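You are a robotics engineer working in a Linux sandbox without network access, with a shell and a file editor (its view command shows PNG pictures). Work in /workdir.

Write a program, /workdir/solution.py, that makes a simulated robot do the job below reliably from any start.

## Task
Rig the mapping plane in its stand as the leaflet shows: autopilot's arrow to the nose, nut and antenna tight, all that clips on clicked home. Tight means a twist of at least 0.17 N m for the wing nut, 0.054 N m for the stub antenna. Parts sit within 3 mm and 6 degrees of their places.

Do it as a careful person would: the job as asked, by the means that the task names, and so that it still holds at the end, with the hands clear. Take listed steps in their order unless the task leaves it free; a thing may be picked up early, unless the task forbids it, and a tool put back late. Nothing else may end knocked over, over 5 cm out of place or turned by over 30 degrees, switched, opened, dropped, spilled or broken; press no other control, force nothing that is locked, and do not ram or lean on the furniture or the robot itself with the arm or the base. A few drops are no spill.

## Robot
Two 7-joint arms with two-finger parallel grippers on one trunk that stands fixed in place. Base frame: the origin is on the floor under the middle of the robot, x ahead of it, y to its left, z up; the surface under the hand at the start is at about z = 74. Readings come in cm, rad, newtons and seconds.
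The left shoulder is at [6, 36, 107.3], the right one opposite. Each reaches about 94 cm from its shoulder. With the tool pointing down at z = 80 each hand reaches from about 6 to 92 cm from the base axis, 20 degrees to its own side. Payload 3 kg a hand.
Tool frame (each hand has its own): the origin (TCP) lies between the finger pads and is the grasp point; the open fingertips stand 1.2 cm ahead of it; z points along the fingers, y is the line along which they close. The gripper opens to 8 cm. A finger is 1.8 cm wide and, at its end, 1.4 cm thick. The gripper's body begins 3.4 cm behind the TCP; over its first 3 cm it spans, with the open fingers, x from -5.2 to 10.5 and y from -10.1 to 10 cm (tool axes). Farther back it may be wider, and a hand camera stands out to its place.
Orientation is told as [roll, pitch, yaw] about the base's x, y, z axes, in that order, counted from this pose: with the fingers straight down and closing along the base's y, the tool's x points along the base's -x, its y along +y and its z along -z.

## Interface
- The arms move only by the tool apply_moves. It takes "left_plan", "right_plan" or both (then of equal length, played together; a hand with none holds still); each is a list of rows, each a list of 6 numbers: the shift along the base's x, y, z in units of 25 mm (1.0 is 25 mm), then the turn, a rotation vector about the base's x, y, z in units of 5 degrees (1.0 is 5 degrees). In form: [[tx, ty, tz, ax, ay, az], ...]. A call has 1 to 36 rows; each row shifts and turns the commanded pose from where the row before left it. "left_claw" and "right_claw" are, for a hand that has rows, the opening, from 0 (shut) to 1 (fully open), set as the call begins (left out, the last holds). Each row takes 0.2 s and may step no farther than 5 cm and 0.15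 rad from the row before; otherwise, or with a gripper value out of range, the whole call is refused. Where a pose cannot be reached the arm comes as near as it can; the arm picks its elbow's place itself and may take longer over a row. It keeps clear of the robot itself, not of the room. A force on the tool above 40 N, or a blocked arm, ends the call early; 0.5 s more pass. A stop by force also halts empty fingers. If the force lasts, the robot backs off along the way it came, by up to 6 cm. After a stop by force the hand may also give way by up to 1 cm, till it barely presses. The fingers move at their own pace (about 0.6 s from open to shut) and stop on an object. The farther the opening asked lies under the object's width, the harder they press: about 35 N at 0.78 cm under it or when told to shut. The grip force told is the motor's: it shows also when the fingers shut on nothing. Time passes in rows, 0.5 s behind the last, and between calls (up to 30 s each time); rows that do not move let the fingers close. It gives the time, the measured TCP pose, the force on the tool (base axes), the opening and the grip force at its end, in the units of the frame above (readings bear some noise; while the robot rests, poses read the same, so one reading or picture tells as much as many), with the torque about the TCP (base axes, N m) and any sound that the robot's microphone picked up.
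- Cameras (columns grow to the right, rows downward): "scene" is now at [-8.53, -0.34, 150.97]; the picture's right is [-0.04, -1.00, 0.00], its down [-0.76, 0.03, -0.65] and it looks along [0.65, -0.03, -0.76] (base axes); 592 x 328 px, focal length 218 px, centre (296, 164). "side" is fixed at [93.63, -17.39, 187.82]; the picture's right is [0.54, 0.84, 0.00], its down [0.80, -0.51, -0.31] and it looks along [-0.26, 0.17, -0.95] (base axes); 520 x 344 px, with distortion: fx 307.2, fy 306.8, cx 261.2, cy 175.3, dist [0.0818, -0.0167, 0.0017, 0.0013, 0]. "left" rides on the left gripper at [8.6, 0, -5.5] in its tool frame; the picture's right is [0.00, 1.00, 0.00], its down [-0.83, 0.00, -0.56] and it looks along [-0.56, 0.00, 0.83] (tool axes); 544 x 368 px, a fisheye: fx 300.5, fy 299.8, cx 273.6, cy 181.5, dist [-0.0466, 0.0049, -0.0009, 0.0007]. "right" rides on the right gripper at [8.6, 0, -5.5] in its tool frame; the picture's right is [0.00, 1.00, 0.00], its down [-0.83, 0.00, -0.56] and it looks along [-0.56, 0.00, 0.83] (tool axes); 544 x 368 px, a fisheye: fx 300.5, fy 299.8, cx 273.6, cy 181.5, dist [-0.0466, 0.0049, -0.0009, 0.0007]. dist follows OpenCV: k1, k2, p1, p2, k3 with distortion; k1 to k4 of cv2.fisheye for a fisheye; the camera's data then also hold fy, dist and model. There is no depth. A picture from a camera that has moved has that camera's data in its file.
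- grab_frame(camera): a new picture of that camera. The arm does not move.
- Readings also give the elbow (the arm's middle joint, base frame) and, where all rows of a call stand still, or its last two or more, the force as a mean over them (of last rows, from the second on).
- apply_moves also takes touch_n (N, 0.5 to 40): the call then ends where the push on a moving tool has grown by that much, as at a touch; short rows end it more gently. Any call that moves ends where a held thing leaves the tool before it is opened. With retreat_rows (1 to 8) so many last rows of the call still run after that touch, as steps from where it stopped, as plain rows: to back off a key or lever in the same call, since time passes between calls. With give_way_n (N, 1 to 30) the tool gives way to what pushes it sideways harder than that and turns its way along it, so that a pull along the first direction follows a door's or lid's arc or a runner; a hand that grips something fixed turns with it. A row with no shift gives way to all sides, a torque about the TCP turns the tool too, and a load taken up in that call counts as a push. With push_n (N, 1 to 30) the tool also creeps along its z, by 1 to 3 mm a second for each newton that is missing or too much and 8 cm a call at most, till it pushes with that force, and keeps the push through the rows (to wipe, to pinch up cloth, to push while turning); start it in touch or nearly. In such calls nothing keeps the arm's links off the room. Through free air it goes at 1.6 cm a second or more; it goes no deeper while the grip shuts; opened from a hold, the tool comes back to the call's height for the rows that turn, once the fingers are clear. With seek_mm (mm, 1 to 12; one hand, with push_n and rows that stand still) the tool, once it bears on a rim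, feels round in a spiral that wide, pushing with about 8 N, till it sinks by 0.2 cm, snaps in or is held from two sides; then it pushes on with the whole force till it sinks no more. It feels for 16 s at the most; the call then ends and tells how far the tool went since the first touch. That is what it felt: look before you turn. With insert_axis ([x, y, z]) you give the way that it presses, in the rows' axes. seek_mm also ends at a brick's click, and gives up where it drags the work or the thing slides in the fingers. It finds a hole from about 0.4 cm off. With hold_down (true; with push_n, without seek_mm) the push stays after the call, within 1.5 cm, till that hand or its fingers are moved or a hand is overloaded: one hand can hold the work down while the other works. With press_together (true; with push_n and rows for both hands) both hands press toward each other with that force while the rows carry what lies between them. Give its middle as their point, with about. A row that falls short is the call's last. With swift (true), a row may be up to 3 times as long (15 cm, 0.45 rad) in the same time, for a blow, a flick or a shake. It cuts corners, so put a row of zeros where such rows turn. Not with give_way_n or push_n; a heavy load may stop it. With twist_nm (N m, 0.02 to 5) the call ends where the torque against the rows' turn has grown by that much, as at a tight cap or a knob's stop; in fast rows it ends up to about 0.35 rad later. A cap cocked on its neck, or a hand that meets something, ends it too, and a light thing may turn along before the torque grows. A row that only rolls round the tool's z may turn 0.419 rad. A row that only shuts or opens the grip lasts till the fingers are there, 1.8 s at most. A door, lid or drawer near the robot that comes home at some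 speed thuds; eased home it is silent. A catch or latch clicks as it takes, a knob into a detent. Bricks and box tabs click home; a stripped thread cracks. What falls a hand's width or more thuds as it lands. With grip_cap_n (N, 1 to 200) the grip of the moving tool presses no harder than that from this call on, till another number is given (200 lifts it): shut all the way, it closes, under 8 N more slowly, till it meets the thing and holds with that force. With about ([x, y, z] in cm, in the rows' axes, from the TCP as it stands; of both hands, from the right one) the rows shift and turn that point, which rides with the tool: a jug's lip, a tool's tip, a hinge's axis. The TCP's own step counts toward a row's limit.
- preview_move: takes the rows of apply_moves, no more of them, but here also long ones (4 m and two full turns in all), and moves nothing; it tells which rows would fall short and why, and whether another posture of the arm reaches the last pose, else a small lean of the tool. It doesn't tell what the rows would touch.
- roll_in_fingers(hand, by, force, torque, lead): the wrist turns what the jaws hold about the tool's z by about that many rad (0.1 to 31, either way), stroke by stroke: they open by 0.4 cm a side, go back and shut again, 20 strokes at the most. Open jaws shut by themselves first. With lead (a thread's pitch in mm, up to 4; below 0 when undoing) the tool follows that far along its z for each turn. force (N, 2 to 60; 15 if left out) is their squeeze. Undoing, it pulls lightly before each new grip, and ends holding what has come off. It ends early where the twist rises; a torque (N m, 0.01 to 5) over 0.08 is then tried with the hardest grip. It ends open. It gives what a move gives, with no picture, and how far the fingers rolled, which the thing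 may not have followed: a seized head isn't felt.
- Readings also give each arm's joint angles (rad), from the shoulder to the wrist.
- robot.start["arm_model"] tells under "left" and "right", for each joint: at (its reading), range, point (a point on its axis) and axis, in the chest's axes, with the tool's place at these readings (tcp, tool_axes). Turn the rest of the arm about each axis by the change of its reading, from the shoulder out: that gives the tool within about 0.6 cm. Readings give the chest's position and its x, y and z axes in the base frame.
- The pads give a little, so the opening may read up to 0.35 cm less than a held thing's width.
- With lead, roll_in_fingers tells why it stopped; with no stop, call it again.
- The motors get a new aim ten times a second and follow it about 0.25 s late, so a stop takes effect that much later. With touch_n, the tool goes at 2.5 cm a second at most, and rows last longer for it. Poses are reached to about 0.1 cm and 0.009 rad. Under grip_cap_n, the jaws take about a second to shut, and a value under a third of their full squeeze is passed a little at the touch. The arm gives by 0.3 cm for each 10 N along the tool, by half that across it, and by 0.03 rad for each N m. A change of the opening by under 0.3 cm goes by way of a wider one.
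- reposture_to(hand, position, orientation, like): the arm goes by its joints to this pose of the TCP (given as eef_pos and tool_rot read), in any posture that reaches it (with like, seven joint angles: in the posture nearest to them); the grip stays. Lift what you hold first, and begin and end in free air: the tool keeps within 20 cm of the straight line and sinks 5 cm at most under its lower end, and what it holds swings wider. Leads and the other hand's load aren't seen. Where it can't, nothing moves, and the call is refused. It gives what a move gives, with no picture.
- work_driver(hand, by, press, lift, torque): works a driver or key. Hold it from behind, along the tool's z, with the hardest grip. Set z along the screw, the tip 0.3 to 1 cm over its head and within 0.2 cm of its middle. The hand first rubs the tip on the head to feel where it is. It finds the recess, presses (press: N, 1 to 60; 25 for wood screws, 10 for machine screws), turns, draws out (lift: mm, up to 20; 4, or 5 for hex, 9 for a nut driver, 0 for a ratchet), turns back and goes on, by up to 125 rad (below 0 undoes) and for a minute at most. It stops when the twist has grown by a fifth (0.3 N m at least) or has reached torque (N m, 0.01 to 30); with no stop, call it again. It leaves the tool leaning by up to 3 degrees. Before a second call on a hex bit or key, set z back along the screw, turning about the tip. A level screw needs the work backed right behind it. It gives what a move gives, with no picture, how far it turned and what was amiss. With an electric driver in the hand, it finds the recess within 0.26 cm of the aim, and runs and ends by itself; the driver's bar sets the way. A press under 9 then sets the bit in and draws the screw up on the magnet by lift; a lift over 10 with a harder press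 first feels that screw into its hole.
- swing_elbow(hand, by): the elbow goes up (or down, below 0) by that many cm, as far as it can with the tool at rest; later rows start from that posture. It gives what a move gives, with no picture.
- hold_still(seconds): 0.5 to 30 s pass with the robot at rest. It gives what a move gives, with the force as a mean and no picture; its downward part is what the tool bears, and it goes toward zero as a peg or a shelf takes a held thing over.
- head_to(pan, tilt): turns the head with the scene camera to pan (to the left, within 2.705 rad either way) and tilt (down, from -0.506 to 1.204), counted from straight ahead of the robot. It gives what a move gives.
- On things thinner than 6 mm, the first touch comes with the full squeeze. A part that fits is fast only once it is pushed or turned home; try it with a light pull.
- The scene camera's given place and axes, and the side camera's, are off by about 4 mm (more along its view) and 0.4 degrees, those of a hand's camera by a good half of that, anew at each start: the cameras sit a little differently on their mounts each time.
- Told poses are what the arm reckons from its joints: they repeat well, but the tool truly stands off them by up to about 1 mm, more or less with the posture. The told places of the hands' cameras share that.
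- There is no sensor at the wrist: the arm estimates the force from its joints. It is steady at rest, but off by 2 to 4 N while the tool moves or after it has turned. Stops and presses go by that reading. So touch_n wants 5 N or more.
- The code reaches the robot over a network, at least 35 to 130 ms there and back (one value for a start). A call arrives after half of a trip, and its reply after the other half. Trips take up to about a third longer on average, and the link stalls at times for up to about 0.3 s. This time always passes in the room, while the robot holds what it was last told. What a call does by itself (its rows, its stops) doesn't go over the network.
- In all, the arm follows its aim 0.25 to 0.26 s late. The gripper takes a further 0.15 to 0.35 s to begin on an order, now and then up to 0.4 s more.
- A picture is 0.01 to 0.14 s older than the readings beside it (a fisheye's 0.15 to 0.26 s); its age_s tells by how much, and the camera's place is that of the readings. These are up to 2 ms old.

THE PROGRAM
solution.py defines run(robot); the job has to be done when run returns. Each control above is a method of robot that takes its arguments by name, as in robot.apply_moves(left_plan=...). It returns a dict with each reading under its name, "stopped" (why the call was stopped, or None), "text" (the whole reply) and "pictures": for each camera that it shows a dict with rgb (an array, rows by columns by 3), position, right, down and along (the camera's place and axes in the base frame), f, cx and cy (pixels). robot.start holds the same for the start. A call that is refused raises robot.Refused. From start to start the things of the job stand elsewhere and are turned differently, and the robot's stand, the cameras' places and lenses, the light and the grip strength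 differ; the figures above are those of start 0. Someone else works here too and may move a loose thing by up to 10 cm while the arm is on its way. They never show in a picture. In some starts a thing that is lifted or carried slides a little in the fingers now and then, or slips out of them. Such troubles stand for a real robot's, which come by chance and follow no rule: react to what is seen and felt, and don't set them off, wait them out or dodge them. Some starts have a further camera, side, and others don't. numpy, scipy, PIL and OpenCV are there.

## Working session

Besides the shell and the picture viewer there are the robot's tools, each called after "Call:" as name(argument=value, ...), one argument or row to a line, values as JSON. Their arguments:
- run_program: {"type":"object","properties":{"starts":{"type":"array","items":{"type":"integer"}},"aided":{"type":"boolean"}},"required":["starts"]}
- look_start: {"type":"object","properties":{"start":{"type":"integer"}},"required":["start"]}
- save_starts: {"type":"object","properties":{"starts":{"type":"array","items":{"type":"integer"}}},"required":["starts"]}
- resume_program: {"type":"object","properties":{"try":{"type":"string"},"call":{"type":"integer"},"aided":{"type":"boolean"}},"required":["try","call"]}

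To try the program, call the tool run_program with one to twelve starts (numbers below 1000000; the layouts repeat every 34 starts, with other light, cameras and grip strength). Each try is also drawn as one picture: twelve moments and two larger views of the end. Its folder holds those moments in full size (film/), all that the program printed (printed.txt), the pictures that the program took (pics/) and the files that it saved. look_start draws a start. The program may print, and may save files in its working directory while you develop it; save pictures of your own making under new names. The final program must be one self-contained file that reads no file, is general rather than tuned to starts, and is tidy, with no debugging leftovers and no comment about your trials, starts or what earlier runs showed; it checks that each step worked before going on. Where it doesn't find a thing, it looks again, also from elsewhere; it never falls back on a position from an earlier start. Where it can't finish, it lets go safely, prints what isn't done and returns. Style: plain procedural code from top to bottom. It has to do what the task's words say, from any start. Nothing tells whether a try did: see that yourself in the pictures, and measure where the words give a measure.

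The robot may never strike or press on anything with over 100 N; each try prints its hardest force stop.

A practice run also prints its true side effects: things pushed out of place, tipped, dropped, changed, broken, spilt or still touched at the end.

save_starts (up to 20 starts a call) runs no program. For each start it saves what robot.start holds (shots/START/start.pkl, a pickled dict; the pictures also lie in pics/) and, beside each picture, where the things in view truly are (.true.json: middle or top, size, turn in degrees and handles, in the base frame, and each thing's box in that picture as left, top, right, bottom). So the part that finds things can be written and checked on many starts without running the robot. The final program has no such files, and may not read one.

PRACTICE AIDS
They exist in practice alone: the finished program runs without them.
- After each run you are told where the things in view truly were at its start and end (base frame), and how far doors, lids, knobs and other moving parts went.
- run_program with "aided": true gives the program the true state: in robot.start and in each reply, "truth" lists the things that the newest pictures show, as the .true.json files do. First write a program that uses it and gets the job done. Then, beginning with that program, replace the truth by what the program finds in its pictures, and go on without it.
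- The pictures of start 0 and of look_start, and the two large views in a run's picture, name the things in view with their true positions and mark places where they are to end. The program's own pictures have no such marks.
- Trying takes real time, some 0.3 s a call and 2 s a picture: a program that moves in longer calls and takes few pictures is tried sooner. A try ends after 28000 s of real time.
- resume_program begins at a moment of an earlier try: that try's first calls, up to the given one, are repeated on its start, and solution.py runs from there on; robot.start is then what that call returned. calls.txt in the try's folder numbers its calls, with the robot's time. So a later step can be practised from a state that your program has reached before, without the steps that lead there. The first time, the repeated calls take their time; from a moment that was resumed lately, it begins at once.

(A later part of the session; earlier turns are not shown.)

```bash
cd /workdir && cp solution.py final_030.py && cat mont.py pat.py anom.py sheet.py | head -90; python mont.py 030; python pat.py 030 | cut -c1-260; python anom.py 030 | cut -c1-260 | head -60
```

```text
import glob,sys,re,json,numpy as np,cv2
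run=sys.argv[1]
tiles=[]
for d in sorted(glob.glob(f'runs/{run}_start*'),key=lambda s:int(s.split('start')[1])):
    f=sorted(glob.glob(d+'/film/*.png'))[-1]
    im=cv2.imread(f); h,w=im.shape[:2]
    hsv=cv2.cvtColor(im,cv2.COLOR_BGR2HSV)
    m=(hsv[...,0]<16)&(hsv[...,0]>5)&(hsv[...,1]>170)&(hsv[...,2]>90)
    ys,xs=np.nonzero(m); cx,cy=int(np.median(xs)),int(np.median(ys))
    s=w/592
    x0,y0=int(cx-100*s),int(cy-75*s)
    c=im[max(y0,0):y0+int(125*s),max(x0,0):x0+int(200*s)]
    c=cv2.resize(c,(520,325),interpolation=cv2.INTER_CUBIC)
    cv2.putText(c,d.split('_')[-1],(4,18),0,0.6,(0,255,255),2)
    tiles.append(c)
while len(tiles)%3: tiles.append(tiles[0]*0)
cv2.imwrite(f'v/mont_{run}.png',np.vstack([np.hstack(tiles[i:i+3]) for i in range(0,len(tiles),3)]))
print(im.shape)
import sys,glob,re
for d in sorted(glob.glob(f'runs/{sys.argv[1]}_start*'),key=lambda s:int(s.split('start')[1])):
    L=[l.split() for l in open(d+'/calls.txt')]
    s=''.join({'apply_moves':'m','grab_frame':'g','reposture_to':'','roll_in_fingers':'R'}.get(l[3],'?') for l in L)
    print(d[-7:],re.sub(r'm+',lambda m:str(len(m[0])) if len(m[0])>1 else '',s).replace('g','.'))
    extra=[' '.join(l) for l in L if len(l)>4]
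    if extra: print('   ',extra[:20])
import sys,glob,re,cv2,json,numpy as np
rows=[]
for d in sorted(glob.glob(f'runs/{sys.argv[1]}_start*'),key=lambda s:int(s.split('start')[1])):
    L=[l.split() for l in open(d+'/calls.txt')]
    pics=[p for p in sorted(glob.glob(d+'/pics/*.png'),key=lambda p:int(p.split('/')[-1].split('_')[0])) if not p.split('/')[-1].startswith('000')]
    gaps=[];n=0;T=[]
    for l in L:
        if l[3]=='grab_frame': gaps.append(n); n=0; T.append(l[1])
        elif l[3]=='apply_moves': n+=1
        elif l[3]=='roll_in_fingers': n+=100
    assert len(gaps)==len(pics),(d,len(gaps),len(pics))
    for k,g in enumerate(gaps):
        ok = g in (0,1,2) or g>100 or (g==4 and (gaps[k+1:k+2]==[5] or (gaps[k+1:k+2]==[1] and gaps[k+2]>=7))) or (g==5 and gaps[k-1]==4) or (g==7 and gaps[k-2]==4)
        if not ok:
            P=[json.load(open(p[:-3]+'json'))['position'] for p in pics[k-1:k+1]]
            print(d[-7:],k,T[k],gaps[k-3:k],g,gaps[k+1:k+5],pics[k].split('/')[-1],np.round(P).astype(int).tolist())
import sys,glob,cv2,numpy as np
import os; RUN=os.environ.get('RUN','026'); out=sys.argv[1]; rows=[]
for spec in sys.argv[2:]:
    s,ks=spec.split(':')
    pics=[p for p in sorted(glob.glob(f'runs/{RUN}_start{s}/pics/*.png'),key=lambda p:int(p.split('/')[-1].split('_')[0])) if not p.split('/')[-1].startswith('000')]
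    row=[]
    for k in map(int,ks.split(',')):
        im=cv2.resize(cv2.imread(pics[k]),(380,257),interpolation=cv2.INTER_AREA)
        cv2.putText(im,f'{s}:{k}',(4,18),0,0.6,(0,255,255),2); row.append(im)
    while len(row)<5: row.append(row[0]*0)
    rows.append(np.hstack(row))
cv2.imwrite(f'v/{out}.png',np.vstack(rows))
(400, 640, 3)
start31 ............2..4..7...6.11.3.........4..7...3.....2....4.5...4..7.4..4.5...4..7...4..7...4.5...4.5.....2..4.5...4..7.2..4.5...4.5...4..7.2..4..7...4..3RRR4R2...4..7.2..4..7.2..4..7.2..4..7.2..4..7.2..4..7...4..7...4..7...4.5...4..3R4R2.
start33 ............2..4..7.2..4..7...4..7...4..7.2..4..7.2..4.5...4..7...4.5.2..4.5...4.5...4.5.3..4..7.2..4.5...4..7...4..3RRR4R2...4..7.2..4..7...4..7.2..4..7...4..7.2..4..7...4.5...4..10...4..7...4..3RR4R2.
start38 ............2..4..7...4..7...4..7.2..4.5...4..7.2..4..7.2..10...4.5...4..7.2..4.6.......2..4.5.2..4..7.2..4..7...4..3RRR4R2...4..7...4.5.2..4..7.2..4.5...4.........6.........4..9.2..4..7...4..5.4..4..7.2..4.5..2.......4.....4.7.....3..4..7...4..7.2..4.
start41 ............2..4..7.2..8.........5.5.2......4.7.2......4..7...4..7...4..6.8.2..4.5..3........3..........3..2..3..2...2.......2.....3.....3....2....3...2..........2...2....2.......2..4.5..........4..7...4.5.2..4.5.2..4.5...4..7...4.5.2..4.5...4.5...3...
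start66 ............2..4..7...4..7...4.5...4..7...4..7.2..4..7.2..4.5...4..7.2..4.5...4.5...4.5.2..4.5...4.5.2..4..7.2..4.5...4..7...4.5...4..3RRR4R2...4..7...4..7...4.5...4..7...4..7...4..7.2..4..7...4..7.2..4..7...4..3RRR4R2.
start69 ............2..4..7...4..7...4..7.2..3.........4..7.2..4..7.2..4.5...4.5...4..7.2..4.5...4.5...4.5...4.5...4..10.2..4.5...4..7...4..3RRR4R2...4..7.2..4..7.2..4.5...4..8.2..4..7.2..4..7.2..4..7...4..7...4..7...4..3RR4R2.
start79 ............2..4..7.2..3.........4..7...4..7.2..11...4.6.........8.2..4..7...4..7.2..4.7.2..7.......2..3.........7.........4.7.......4..7.2..4.5...4.5...4.5...6.5...4..7...4..7.2..4.5...4..3RRR4R2.2..4..7...4.5..4.....4..7.2..4..7.2..4..7...4..8...4..7
start80 ............2..4.5.......4..7...4..7.2..7.........9.........4.7..2.....4..7...4.5..2.....4..7...4..7...4..7...4.5...4.5.2..4.5...4..7.2..4..10...4..4RRR4R2...4..7.2..4..7.2..4..7...4..7...4..7.2..4..7...4..8.2..4..7.2..4..3RR4R2.
start81 ............2..4..7.2..4..7...4..7.2..10.2..4..6.6.7...4..7...4.5...4..7.2..4.5...4.5.2..4.5.2..4..8.2..9.........4..7...4..3RRR4R2...4..7.2..4..7.2..4..7.2..4..7...4..7...4..7...4..7...4..7.2..4..3R4R4R2.
start82 ............2..4.5...4..10.2..4..7...4.5...4..7.2..9.......2..4..7...4..7.2..4..7.2..4.5...4.5...4.5.2..4.5.2..4..7.2..4.5...9.........4..7...4..3RRR4R2...4.5...4..7...4..7...4..7.2..3....2.....4..7...4..7...4..7...4.5...4.5...4..7...4..7.2..4..3RR4R2.
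start83 ............2..4.5.......4..7...4..7.2..4.5...2....4..7.2..4.5.......4..7...4.........4.5.3.........4.5...3.......4..7...4.5...4.5....2.2..4..7.2..8...8...4.5...4.5...4..7.2..4..7...4..3RRR4R2...4..7.2..4..7...4..7...4.5...4..7.2..4..7.2..4..7...4.5...
tart188 ............2..4.5...4..7...4..7...4..7.2..9.2..4..7...4..7...4.5...4.5...4..10.2..4.5...4.5...6.5...4.5.2..4.5.2..4..7...4..7.2..4..3RRR4R2...4.5...4..7.2..4.5.2..4.5.2..4..7.2..4.5...4..7.2..4..7.2..4..7.2..4.3.7...4..6...4..7.2..4..3RR4R2.
start31 19 73.8 [7, 1, 1] 6 [11, 3, 1, 1] 063_right.png [[39, 13, 90], [38, 23, 98]]
start31 20 97.8 [1, 1, 6] 11 [3, 1, 1, 1] 078_right.png [[38, 23, 98], [38, 23, 97]]
start31 21 104.0 [1, 6, 11] 3 [1, 1, 1, 1] 084_right.png [[38, 23, 97], [45, 26, 101]]
start31 35 178.3 [7, 1, 1] 3 [1, 1, 1, 1] 133_right.png [[46, 14, 86], [52, 22, 101]]
start31 51 280.5 [4, 1, 7] 4 [1, 4, 5, 1] 193_left.png [[52, 5, 94], [79, 29, 93]]
start33 62 358.3 [1, 4, 5] 3 [1, 4, 1, 7] 259_right.png [[81, -34, 93], [50, -45, 96]]
start33 119 911.4 [1, 4, 1] 10 [1, 1, 4, 1] 512_right.png [[76, -8, 93], [77, -8, 96]]
start38 43 250.0 [7, 2, 1] 10 [1, 1, 4, 5] 181_left.png [[82, 39, 82], [76, 41, 91]]
start38 55 331.2 [7, 2, 1] 4 [6, 1, 1, 1] 233_right.png [[61, -18, 89], [71, -54, 97]]
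start38 56 350.9 [2, 1, 4] 6 [1, 1, 1, 1] 242_right.png [[71, -54, 97], [86, -52, 101]]
start38 102 854.3 [5, 1, 1] 4 [1, 1, 1, 1] 445_left.png [[53, 36, 85], [65, 42, 101]]
start38 111 907.9 [1, 1, 1] 6 [1, 1, 1, 1] 470_left.png [[60, 51, 85], [66, 43, 101]]
start38 122 966.6 [1, 4, 1] 9 [2, 1, 4, 1] 504_left.png [[54, 10, 98], [54, 9, 102]]
start38 130 1015.2 [7, 1, 1] 4 [1, 5, 4, 1] 535_right.png [[85, -12, 89], [65, 27, 104]]
start38 132 1026.6 [1, 4, 1] 5 [4, 1, 4, 1] 543_right.png [[54, 26, 96], [54, 26, 93]]
start38 133 1039.6 [4, 1, 5] 4 [1, 4, 1, 7] 549_left.png [[54, 26, 93], [38, 26, 96]]
start38 150 1147.2 [1, 1, 1] 4 [1, 1, 1, 1] 609_right.png [[90, -54, 91], [79, -43, 91]]
start38 155 1174.5 [1, 1, 1] 4 [7, 1, 1, 1] 624_right.png [[74, -62, 79], [55, -56, 96]]
start38 156 1186.7 [1, 1, 4] 7 [1, 1, 1, 1] 632_right.png [[55, -56, 96], [55, -56, 92]]
start38 161 1219.1 [1, 1, 1] 3 [1, 4, 1, 7] 645_right.png [[56, -67, 93], [57, -47, 95]]
start41 19 90.6 [7, 2, 1] 8 [1, 1, 1, 1] 067_left.png [[71, 4, 90], [89, 36, 101]]
start41 28 151.4 [1, 1, 1] 5 [5, 2, 1, 1] 099_left.png [[89, 16, 88], [79, 32, 95]]
start41 29 160.4 [1, 1, 5] 5 [2, 1, 1, 1] 106_left.png [[79, 32, 95], [79, 32, 92]]
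start41 36 207.5 [1, 1, 1] 4 [7, 2, 1, 1] 131_left.png [[80, 46, 80], [80, 35, 97]]
start41 37 218.9 [1, 1, 4] 7 [2, 1, 1, 1] 140_left.png [[80, 35, 97], [80, 35, 93]]
start41 54 320.9 [7, 1, 1] 4 [1, 6, 8, 2] 204_left.png [[93, 33, 88], [52, -15, 100]]
start41 56 341.9 [1, 4, 1] 6 [8, 2, 1, 4] 214_left.png [[57, -5, 95], [56, -5, 95]]
start41 57 359.0 [4, 1, 6] 8 [2, 1, 4, 5] 224_left.png [[56, -5, 95], [58, -5, 96]]
start41 63 404.2 [4, 5, 1] 3 [1, 1, 1, 1] 249_right.png [[50, -45, 94], [65, -42, 101]]
start41 71 449.6 [1, 1, 1] 3 [1, 1, 1, 1] 269_right.png [[55, -25, 91], [44, -14, 91]]
start41 81 503.9 [1, 1, 1] 3 [1, 2, 1, 3] 295_right.png [[29, -36, 94], [41, -47, 94]]
start41 85 530.4 [1, 2, 1] 3 [1, 2, 1, 1] 308_right.png [[37, -30, 96], [48, -40, 96]]
start41 102 634.3 [1, 1, 1] 3 [1, 1, 1, 1] 351_left.png [[72, 26, 90], [61, 15, 91]]
start41 107 667.4 [1, 1, 1] 3 [1, 1, 1, 2] 364_left.png [[39, -25, 101], [84, 11, 91]]
start41 115 723.6 [1, 1, 1] 3 [1, 1, 2, 1] 387_right.png [[71, -20, 89], [60, -9, 89]]
start41 189 1210.8 [5, 1, 1] 3 [1, 1, 2, 1] 639_right.png [[78, -64, 84], [93, -56, 100]]
start41 194 1239.9 [1, 2, 1] 3 [1, 1, 1, 10] 652_right.png [[90, -50, 102], [80, -61, 102]]
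start41 198 1292.1 [1, 1, 1] 10 [1, 1, 4, 1] 670_right.png [[71, -66, 85], [64, -66, 94]]
start41 206 1346.9 [7, 2, 1] 9 [1, 1, 1, 1] 705_left.png [[87, 29, 83], [85, 16, 101]]
start41 275 1965.2 [4, 1, 7] 3 [1, 4, 1, 310] 981_right.png [[73, -5, 100], [50, -40, 97]]
start69 29 138.8 [7, 2, 1] 3 [1, 1, 1, 1] 110_left.png [[68, 26, 87], [78, 22, 101]]
start69 79 476.5 [1, 4, 1] 10 [2, 1, 4, 5] 321_right.png [[51, -14, 95], [51, -14, 97]]
start69 112 872.9 [1, 4, 1] 8 [2, 1, 4, 1] 474_left.png [[68, 4, 95], [68, 4, 99]]
start79 19 80.5 [7, 2, 1] 3 [1, 1, 1, 1] 062_left.png [[64, 3, 88], [78, 6, 101]]
start79 38 226.1 [7, 2, 1] 11 [1, 1, 4, 6] 150_right.png [[71, -21, 84], [68, -29, 93]]
start79 41 244.8 [11, 1, 1] 4 [6, 1, 1, 1] 161_right.png [[57, -35, 87], [79, -61, 94]]
start79 42 259.1 [1, 1, 4] 6 [1, 1, 1, 1] 169_right.png [[79, -61, 94], [85, -55, 101]]
start79 51 319.5 [1, 1, 1] 8 [2, 1, 4, 1] 199_right.png [[72, -23, 84], [74, -23, 93]]
start79 64 409.5 [7, 2, 1] 4 [7, 2, 1, 7] 255_right.png [[60, 23, 87], [46, 6, 95]]
start79 65 419.5 [2, 1, 4] 7 [2, 1, 7, 1] 263_right.png [[46, 6, 95], [46, 6, 91]]
start79 68 446.5 [7, 2, 1] 7 [1, 1, 1, 1] 278_left.png [[79, 44, 85], [64, 4, 101]]
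start79 77 502.9 [1, 2, 1] 3 [1, 1, 1, 1] 302_left.png [[44, 6, 81], [53, 12, 101]]
start79 86 566.8 [1, 1, 1] 7 [1, 1, 1, 1] 329_left.png [[57, 26, 82], [89, 48, 101]]
start79 95 622.4 [1, 1, 1] 4 [7, 1, 1, 1] 355_left.png [[78, 51, 88], [82, 47, 104]]
start79 96 638.7 [1, 1, 4] 7 [1, 1, 1, 1] 364_left.png [[82, 47, 104], [72, 63, 83]]
start79 120 785.3 [5, 1, 1] 6 [5, 1, 1, 4] 454_right.png [[58, -13, 90], [39, -33, 97]]
start79 121 793.7 [1, 1, 6] 5 [1, 1, 4, 1] 460_right.png [[39, -33, 97], [39, -33, 94]]
start79 151 1155.4 [4, 5, 1] 4 [1, 1, 1, 1] 592_right.png [[82, -44, 90], [70, -33, 90]]
start79 173 1293.4 [1, 4, 1] 8 [1, 1, 4, 1] 681_right.png [[52, 22, 96], [52, 22, 100]]
start79 191 1396.9 [7, 1, 1] 4 [3, 209] 749_right.png [[55, -35, 87], [74, -11, 101]]
```

View /workdir/v/mont_030.png

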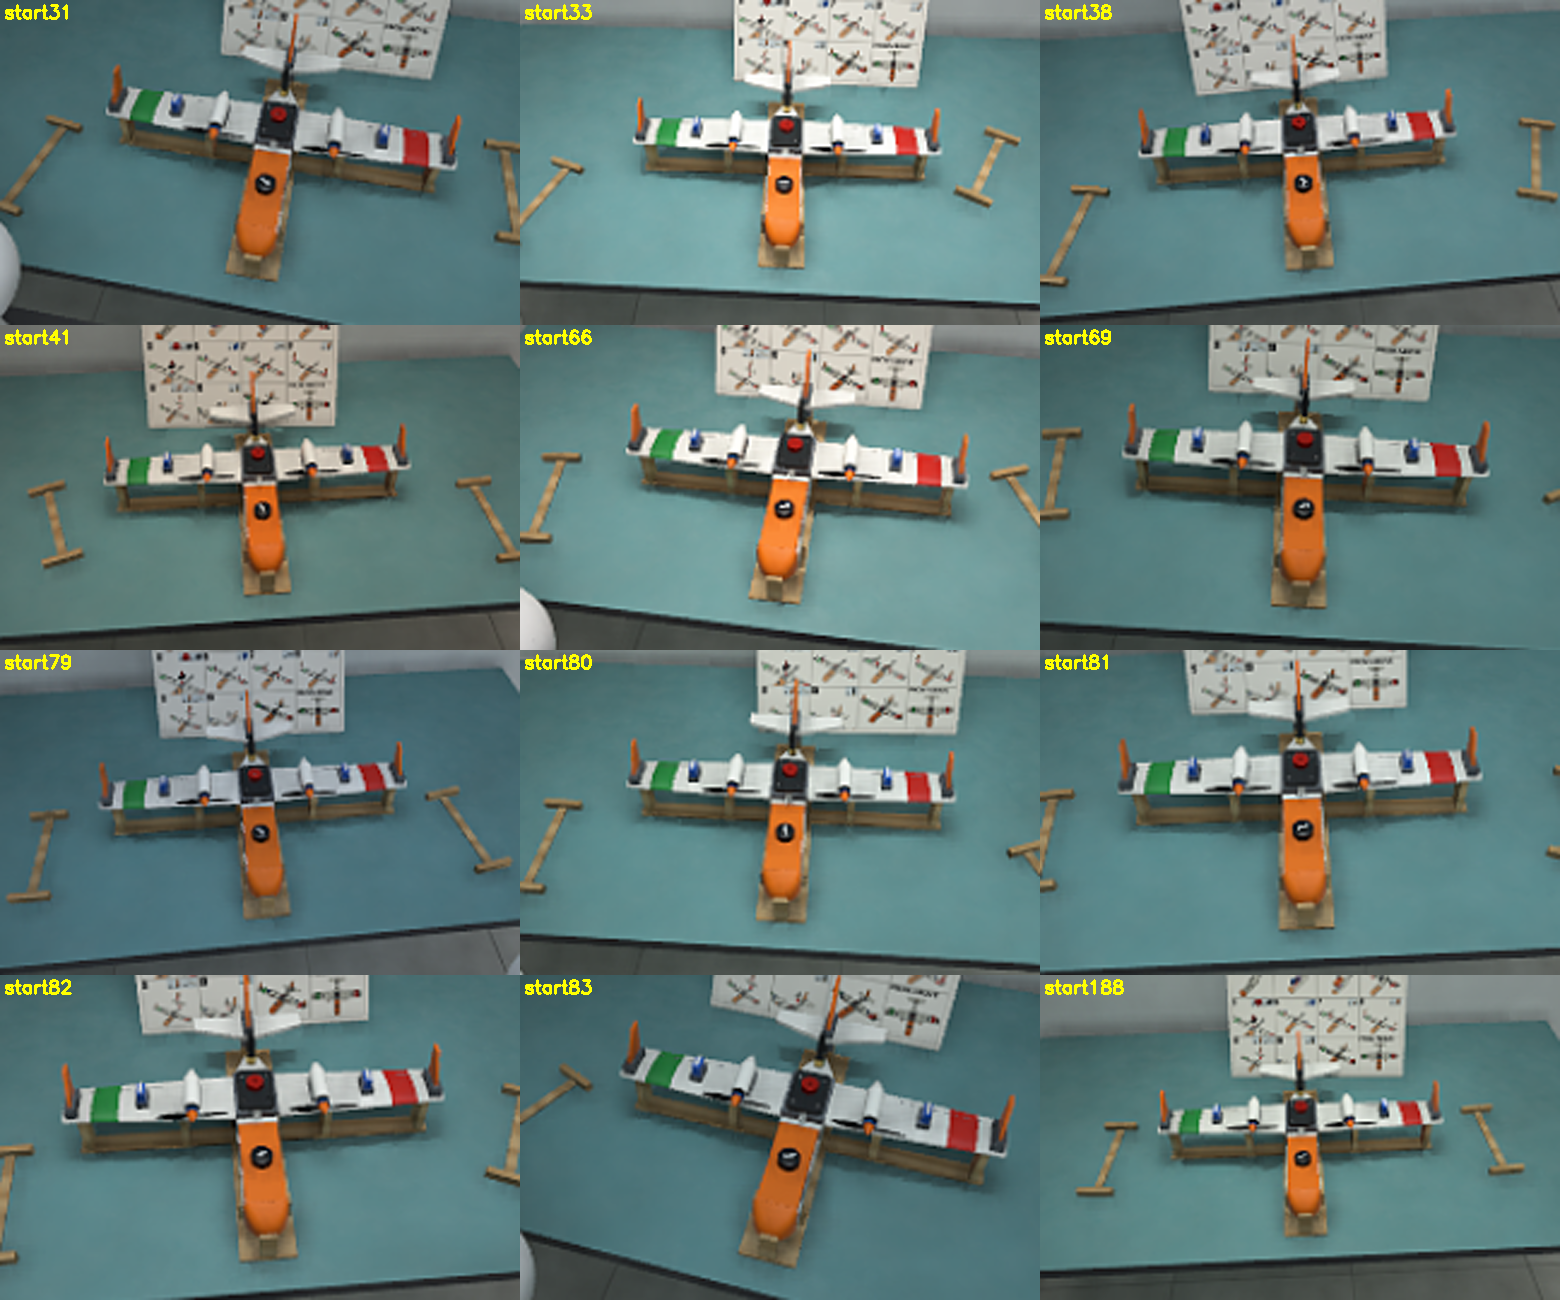

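```bash
cd /workdir && python anom.py 030 | cut -c1-260 | tail -n +61
```

```text
start79 192 1400.2 [1, 1, 4] 3 [209] 753_right.png [[74, -11, 101], [74, -11, 97]]
start80 32 155.9 [7, 2, 1] 7 [1, 1, 1, 1] 118_right.png [[52, 14, 88], [62, 12, 101]]
start80 41 222.5 [1, 1, 1] 9 [1, 1, 1, 1] 153_right.png [[37, 21, 80], [56, 22, 101]]
start80 50 274.5 [1, 1, 1] 4 [7, 1, 2, 1] 179_right.png [[37, 21, 80], [64, -35, 96]]
start80 51 285.9 [1, 1, 4] 7 [1, 2, 1, 1] 187_right.png [[64, -35, 96], [64, -36, 93]]
start80 105 656.4 [1, 4, 1] 10 [1, 1, 4, 1] 407_left.png [[55, 5, 98], [55, 5, 101]]
start80 145 1089.0 [1, 4, 1] 8 [2, 1, 4, 1] 586_right.png [[77, -5, 92], [77, -5, 94]]
start81 29 158.2 [7, 2, 1] 10 [2, 1, 4, 1] 117_right.png [[57, 7, 84], [53, 11, 93]]
start81 32 182.9 [10, 2, 1] 4 [1, 6, 6, 7] 131_left.png [[79, 19, 85], [55, 10, 97]]
start81 34 195.9 [1, 4, 1] 6 [6, 7, 1, 1] 142_left.png [[54, 0, 92], [54, 0, 92]]
start81 35 207.0 [4, 1, 6] 6 [7, 1, 1, 4] 150_left.png [[54, 0, 92], [54, 0, 93]]
start81 36 219.7 [1, 6, 6] 7 [1, 1, 4, 1] 159_left.png [[54, 0, 93], [53, 0, 96]]
start81 67 437.4 [1, 4, 1] 8 [2, 1, 9, 1] 296_right.png [[68, -9, 96], [68, -9, 99]]
start81 70 461.6 [8, 2, 1] 9 [1, 1, 1, 1] 312_left.png [[44, 51, 84], [62, 47, 101]]
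start82 20 100.5 [1, 4, 1] 10 [2, 1, 4, 1] 069_left.png [[32, -5, 91], [31, -5, 94]]
start82 37 223.2 [7, 2, 1] 9 [1, 1, 1, 1] 154_left.png [[66, 24, 85], [76, 15, 101]]
start82 86 581.3 [5, 1, 1] 9 [1, 1, 1, 1] 365_left.png [[86, 33, 83], [91, 26, 101]]
start82 124 988.5 [7, 2, 1] 3 [1, 1, 1, 2] 516_right.png [[78, -59, 85], [83, -50, 101]]
start83 58 328.2 [7, 1, 1] 4 [1, 1, 1, 1] 223_left.png [[57, -4, 89], [62, -3, 101]]
start83 69 404.5 [1, 4, 5] 3 [1, 1, 1, 1] 258_left.png [[37, 28, 93], [47, 26, 101]]
start83 82 480.9 [5, 1, 1] 3 [1, 1, 1, 1] 297_left.png [[34, 34, 101], [34, 18, 101]]
start83 111 672.8 [7, 2, 1] 8 [1, 1, 8, 1] 407_right.png [[82, -24, 82], [80, -23, 91]]
start83 114 696.7 [8, 1, 1] 8 [1, 1, 4, 5] 421_right.png [[73, -19, 84], [71, -19, 93]]
tart188 33 166.5 [7, 2, 1] 9 [2, 1, 4, 1] 130_right.png [[79, -19, 82], [76, -20, 91]]
tart188 56 333.7 [1, 4, 1] 10 [2, 1, 4, 5] 233_left.png [[62, 9, 96], [62, 9, 98]]
tart188 67 413.9 [5, 1, 1] 6 [5, 1, 1, 4] 279_right.png [[73, -19, 86], [46, 23, 92]]
tart188 68 422.3 [1, 1, 6] 5 [1, 1, 4, 5] 285_right.png [[46, 23, 92], [46, 23, 89]]
tart188 135 1051.6 [7, 2, 1] 4 [3, 7, 1, 1] 572_right.png [[90, -34, 87], [62, -26, 100]]
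tart188 136 1055.0 [2, 1, 4] 3 [7, 1, 1, 4] 576_right.png [[62, -26, 100], [62, -27, 96]]
tart188 140 1082.8 [7, 1, 1] 4 [1, 6, 1, 1] 595_right.png [[78, -63, 79], [80, -8, 93]]
tart188 142 1097.3 [1, 4, 1] 6 [1, 1, 4, 1] 604_right.png [[83, -8, 89], [84, -8, 91]]
```

```bash
cd /workdir && RUN=030 python sheet.py a1 31:18,19,20,21,26 38:101,102,105,110,114 38:136,137,138,141,147 41:18,19,22,28,31 41:61,62,63,65,67 41:127,129,131,132,135
```

```text
(no output)
```

View /workdir/v/a1.png

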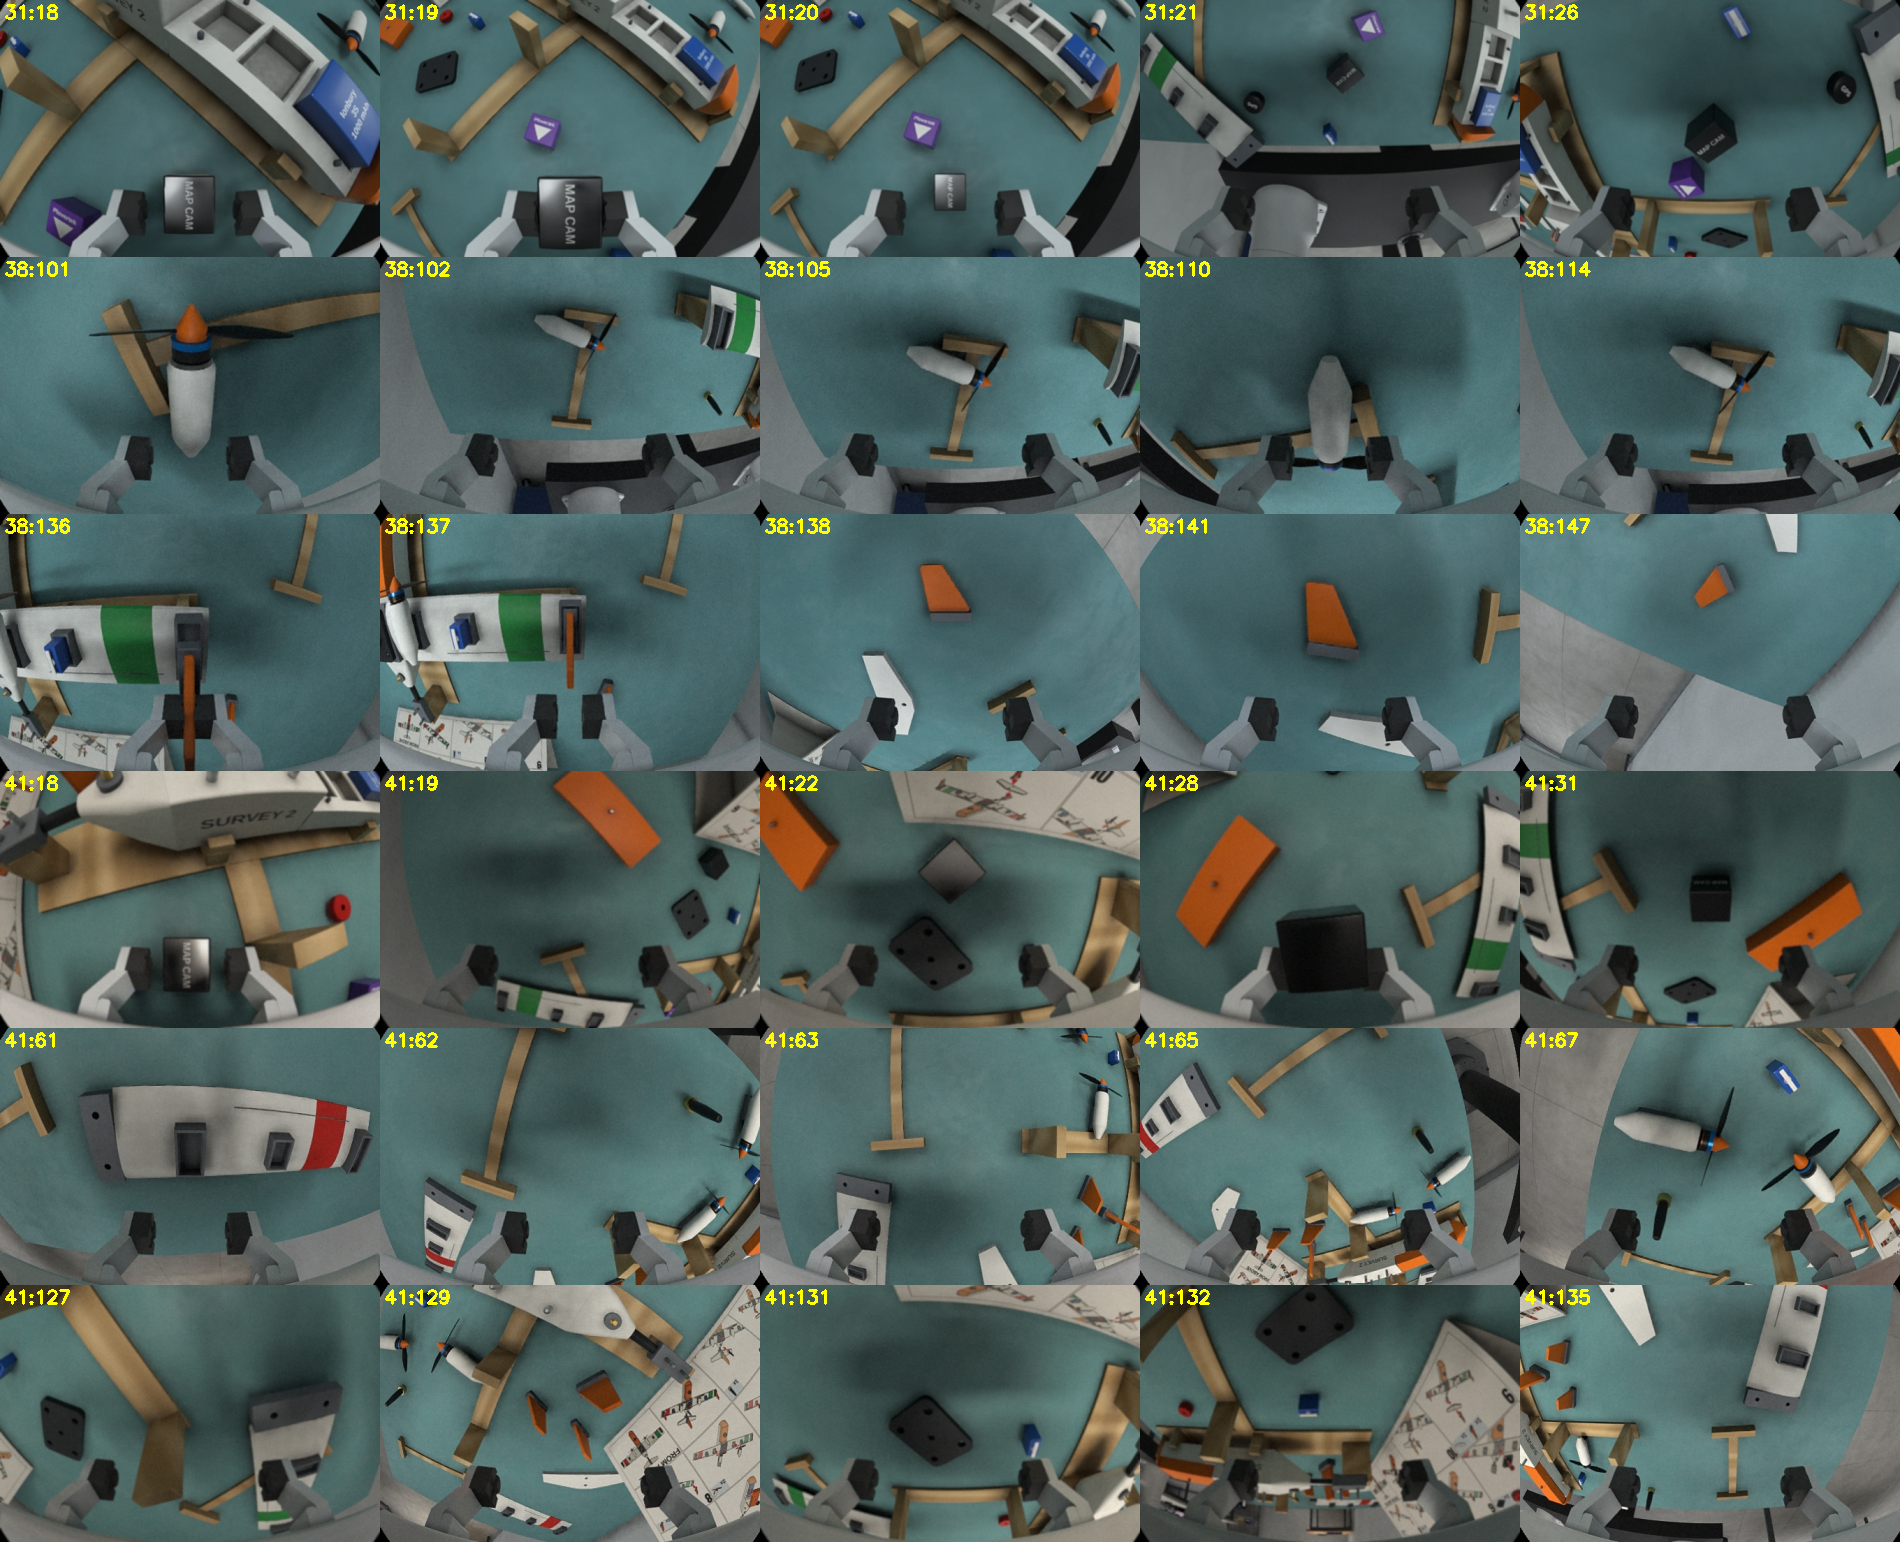

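```bash
cd /workdir && RUN=030 python sheet.py a1 69:27,28,29,32,37 79:67,68,71,76,77 79:85,86,89,94,95 80:31,32,40,41,44 81:69,70,73,78,79 82:36,37,85,86,89 && RUN=030 python sheet.py a2 83:56,57,58,61,66 83:67,68,69,72,77 83:78,79,80,81,82 83:85,88,89,90,91 41:204,205,206,209,214 188:134,135,136,141,142
```

```text
(no output)
```

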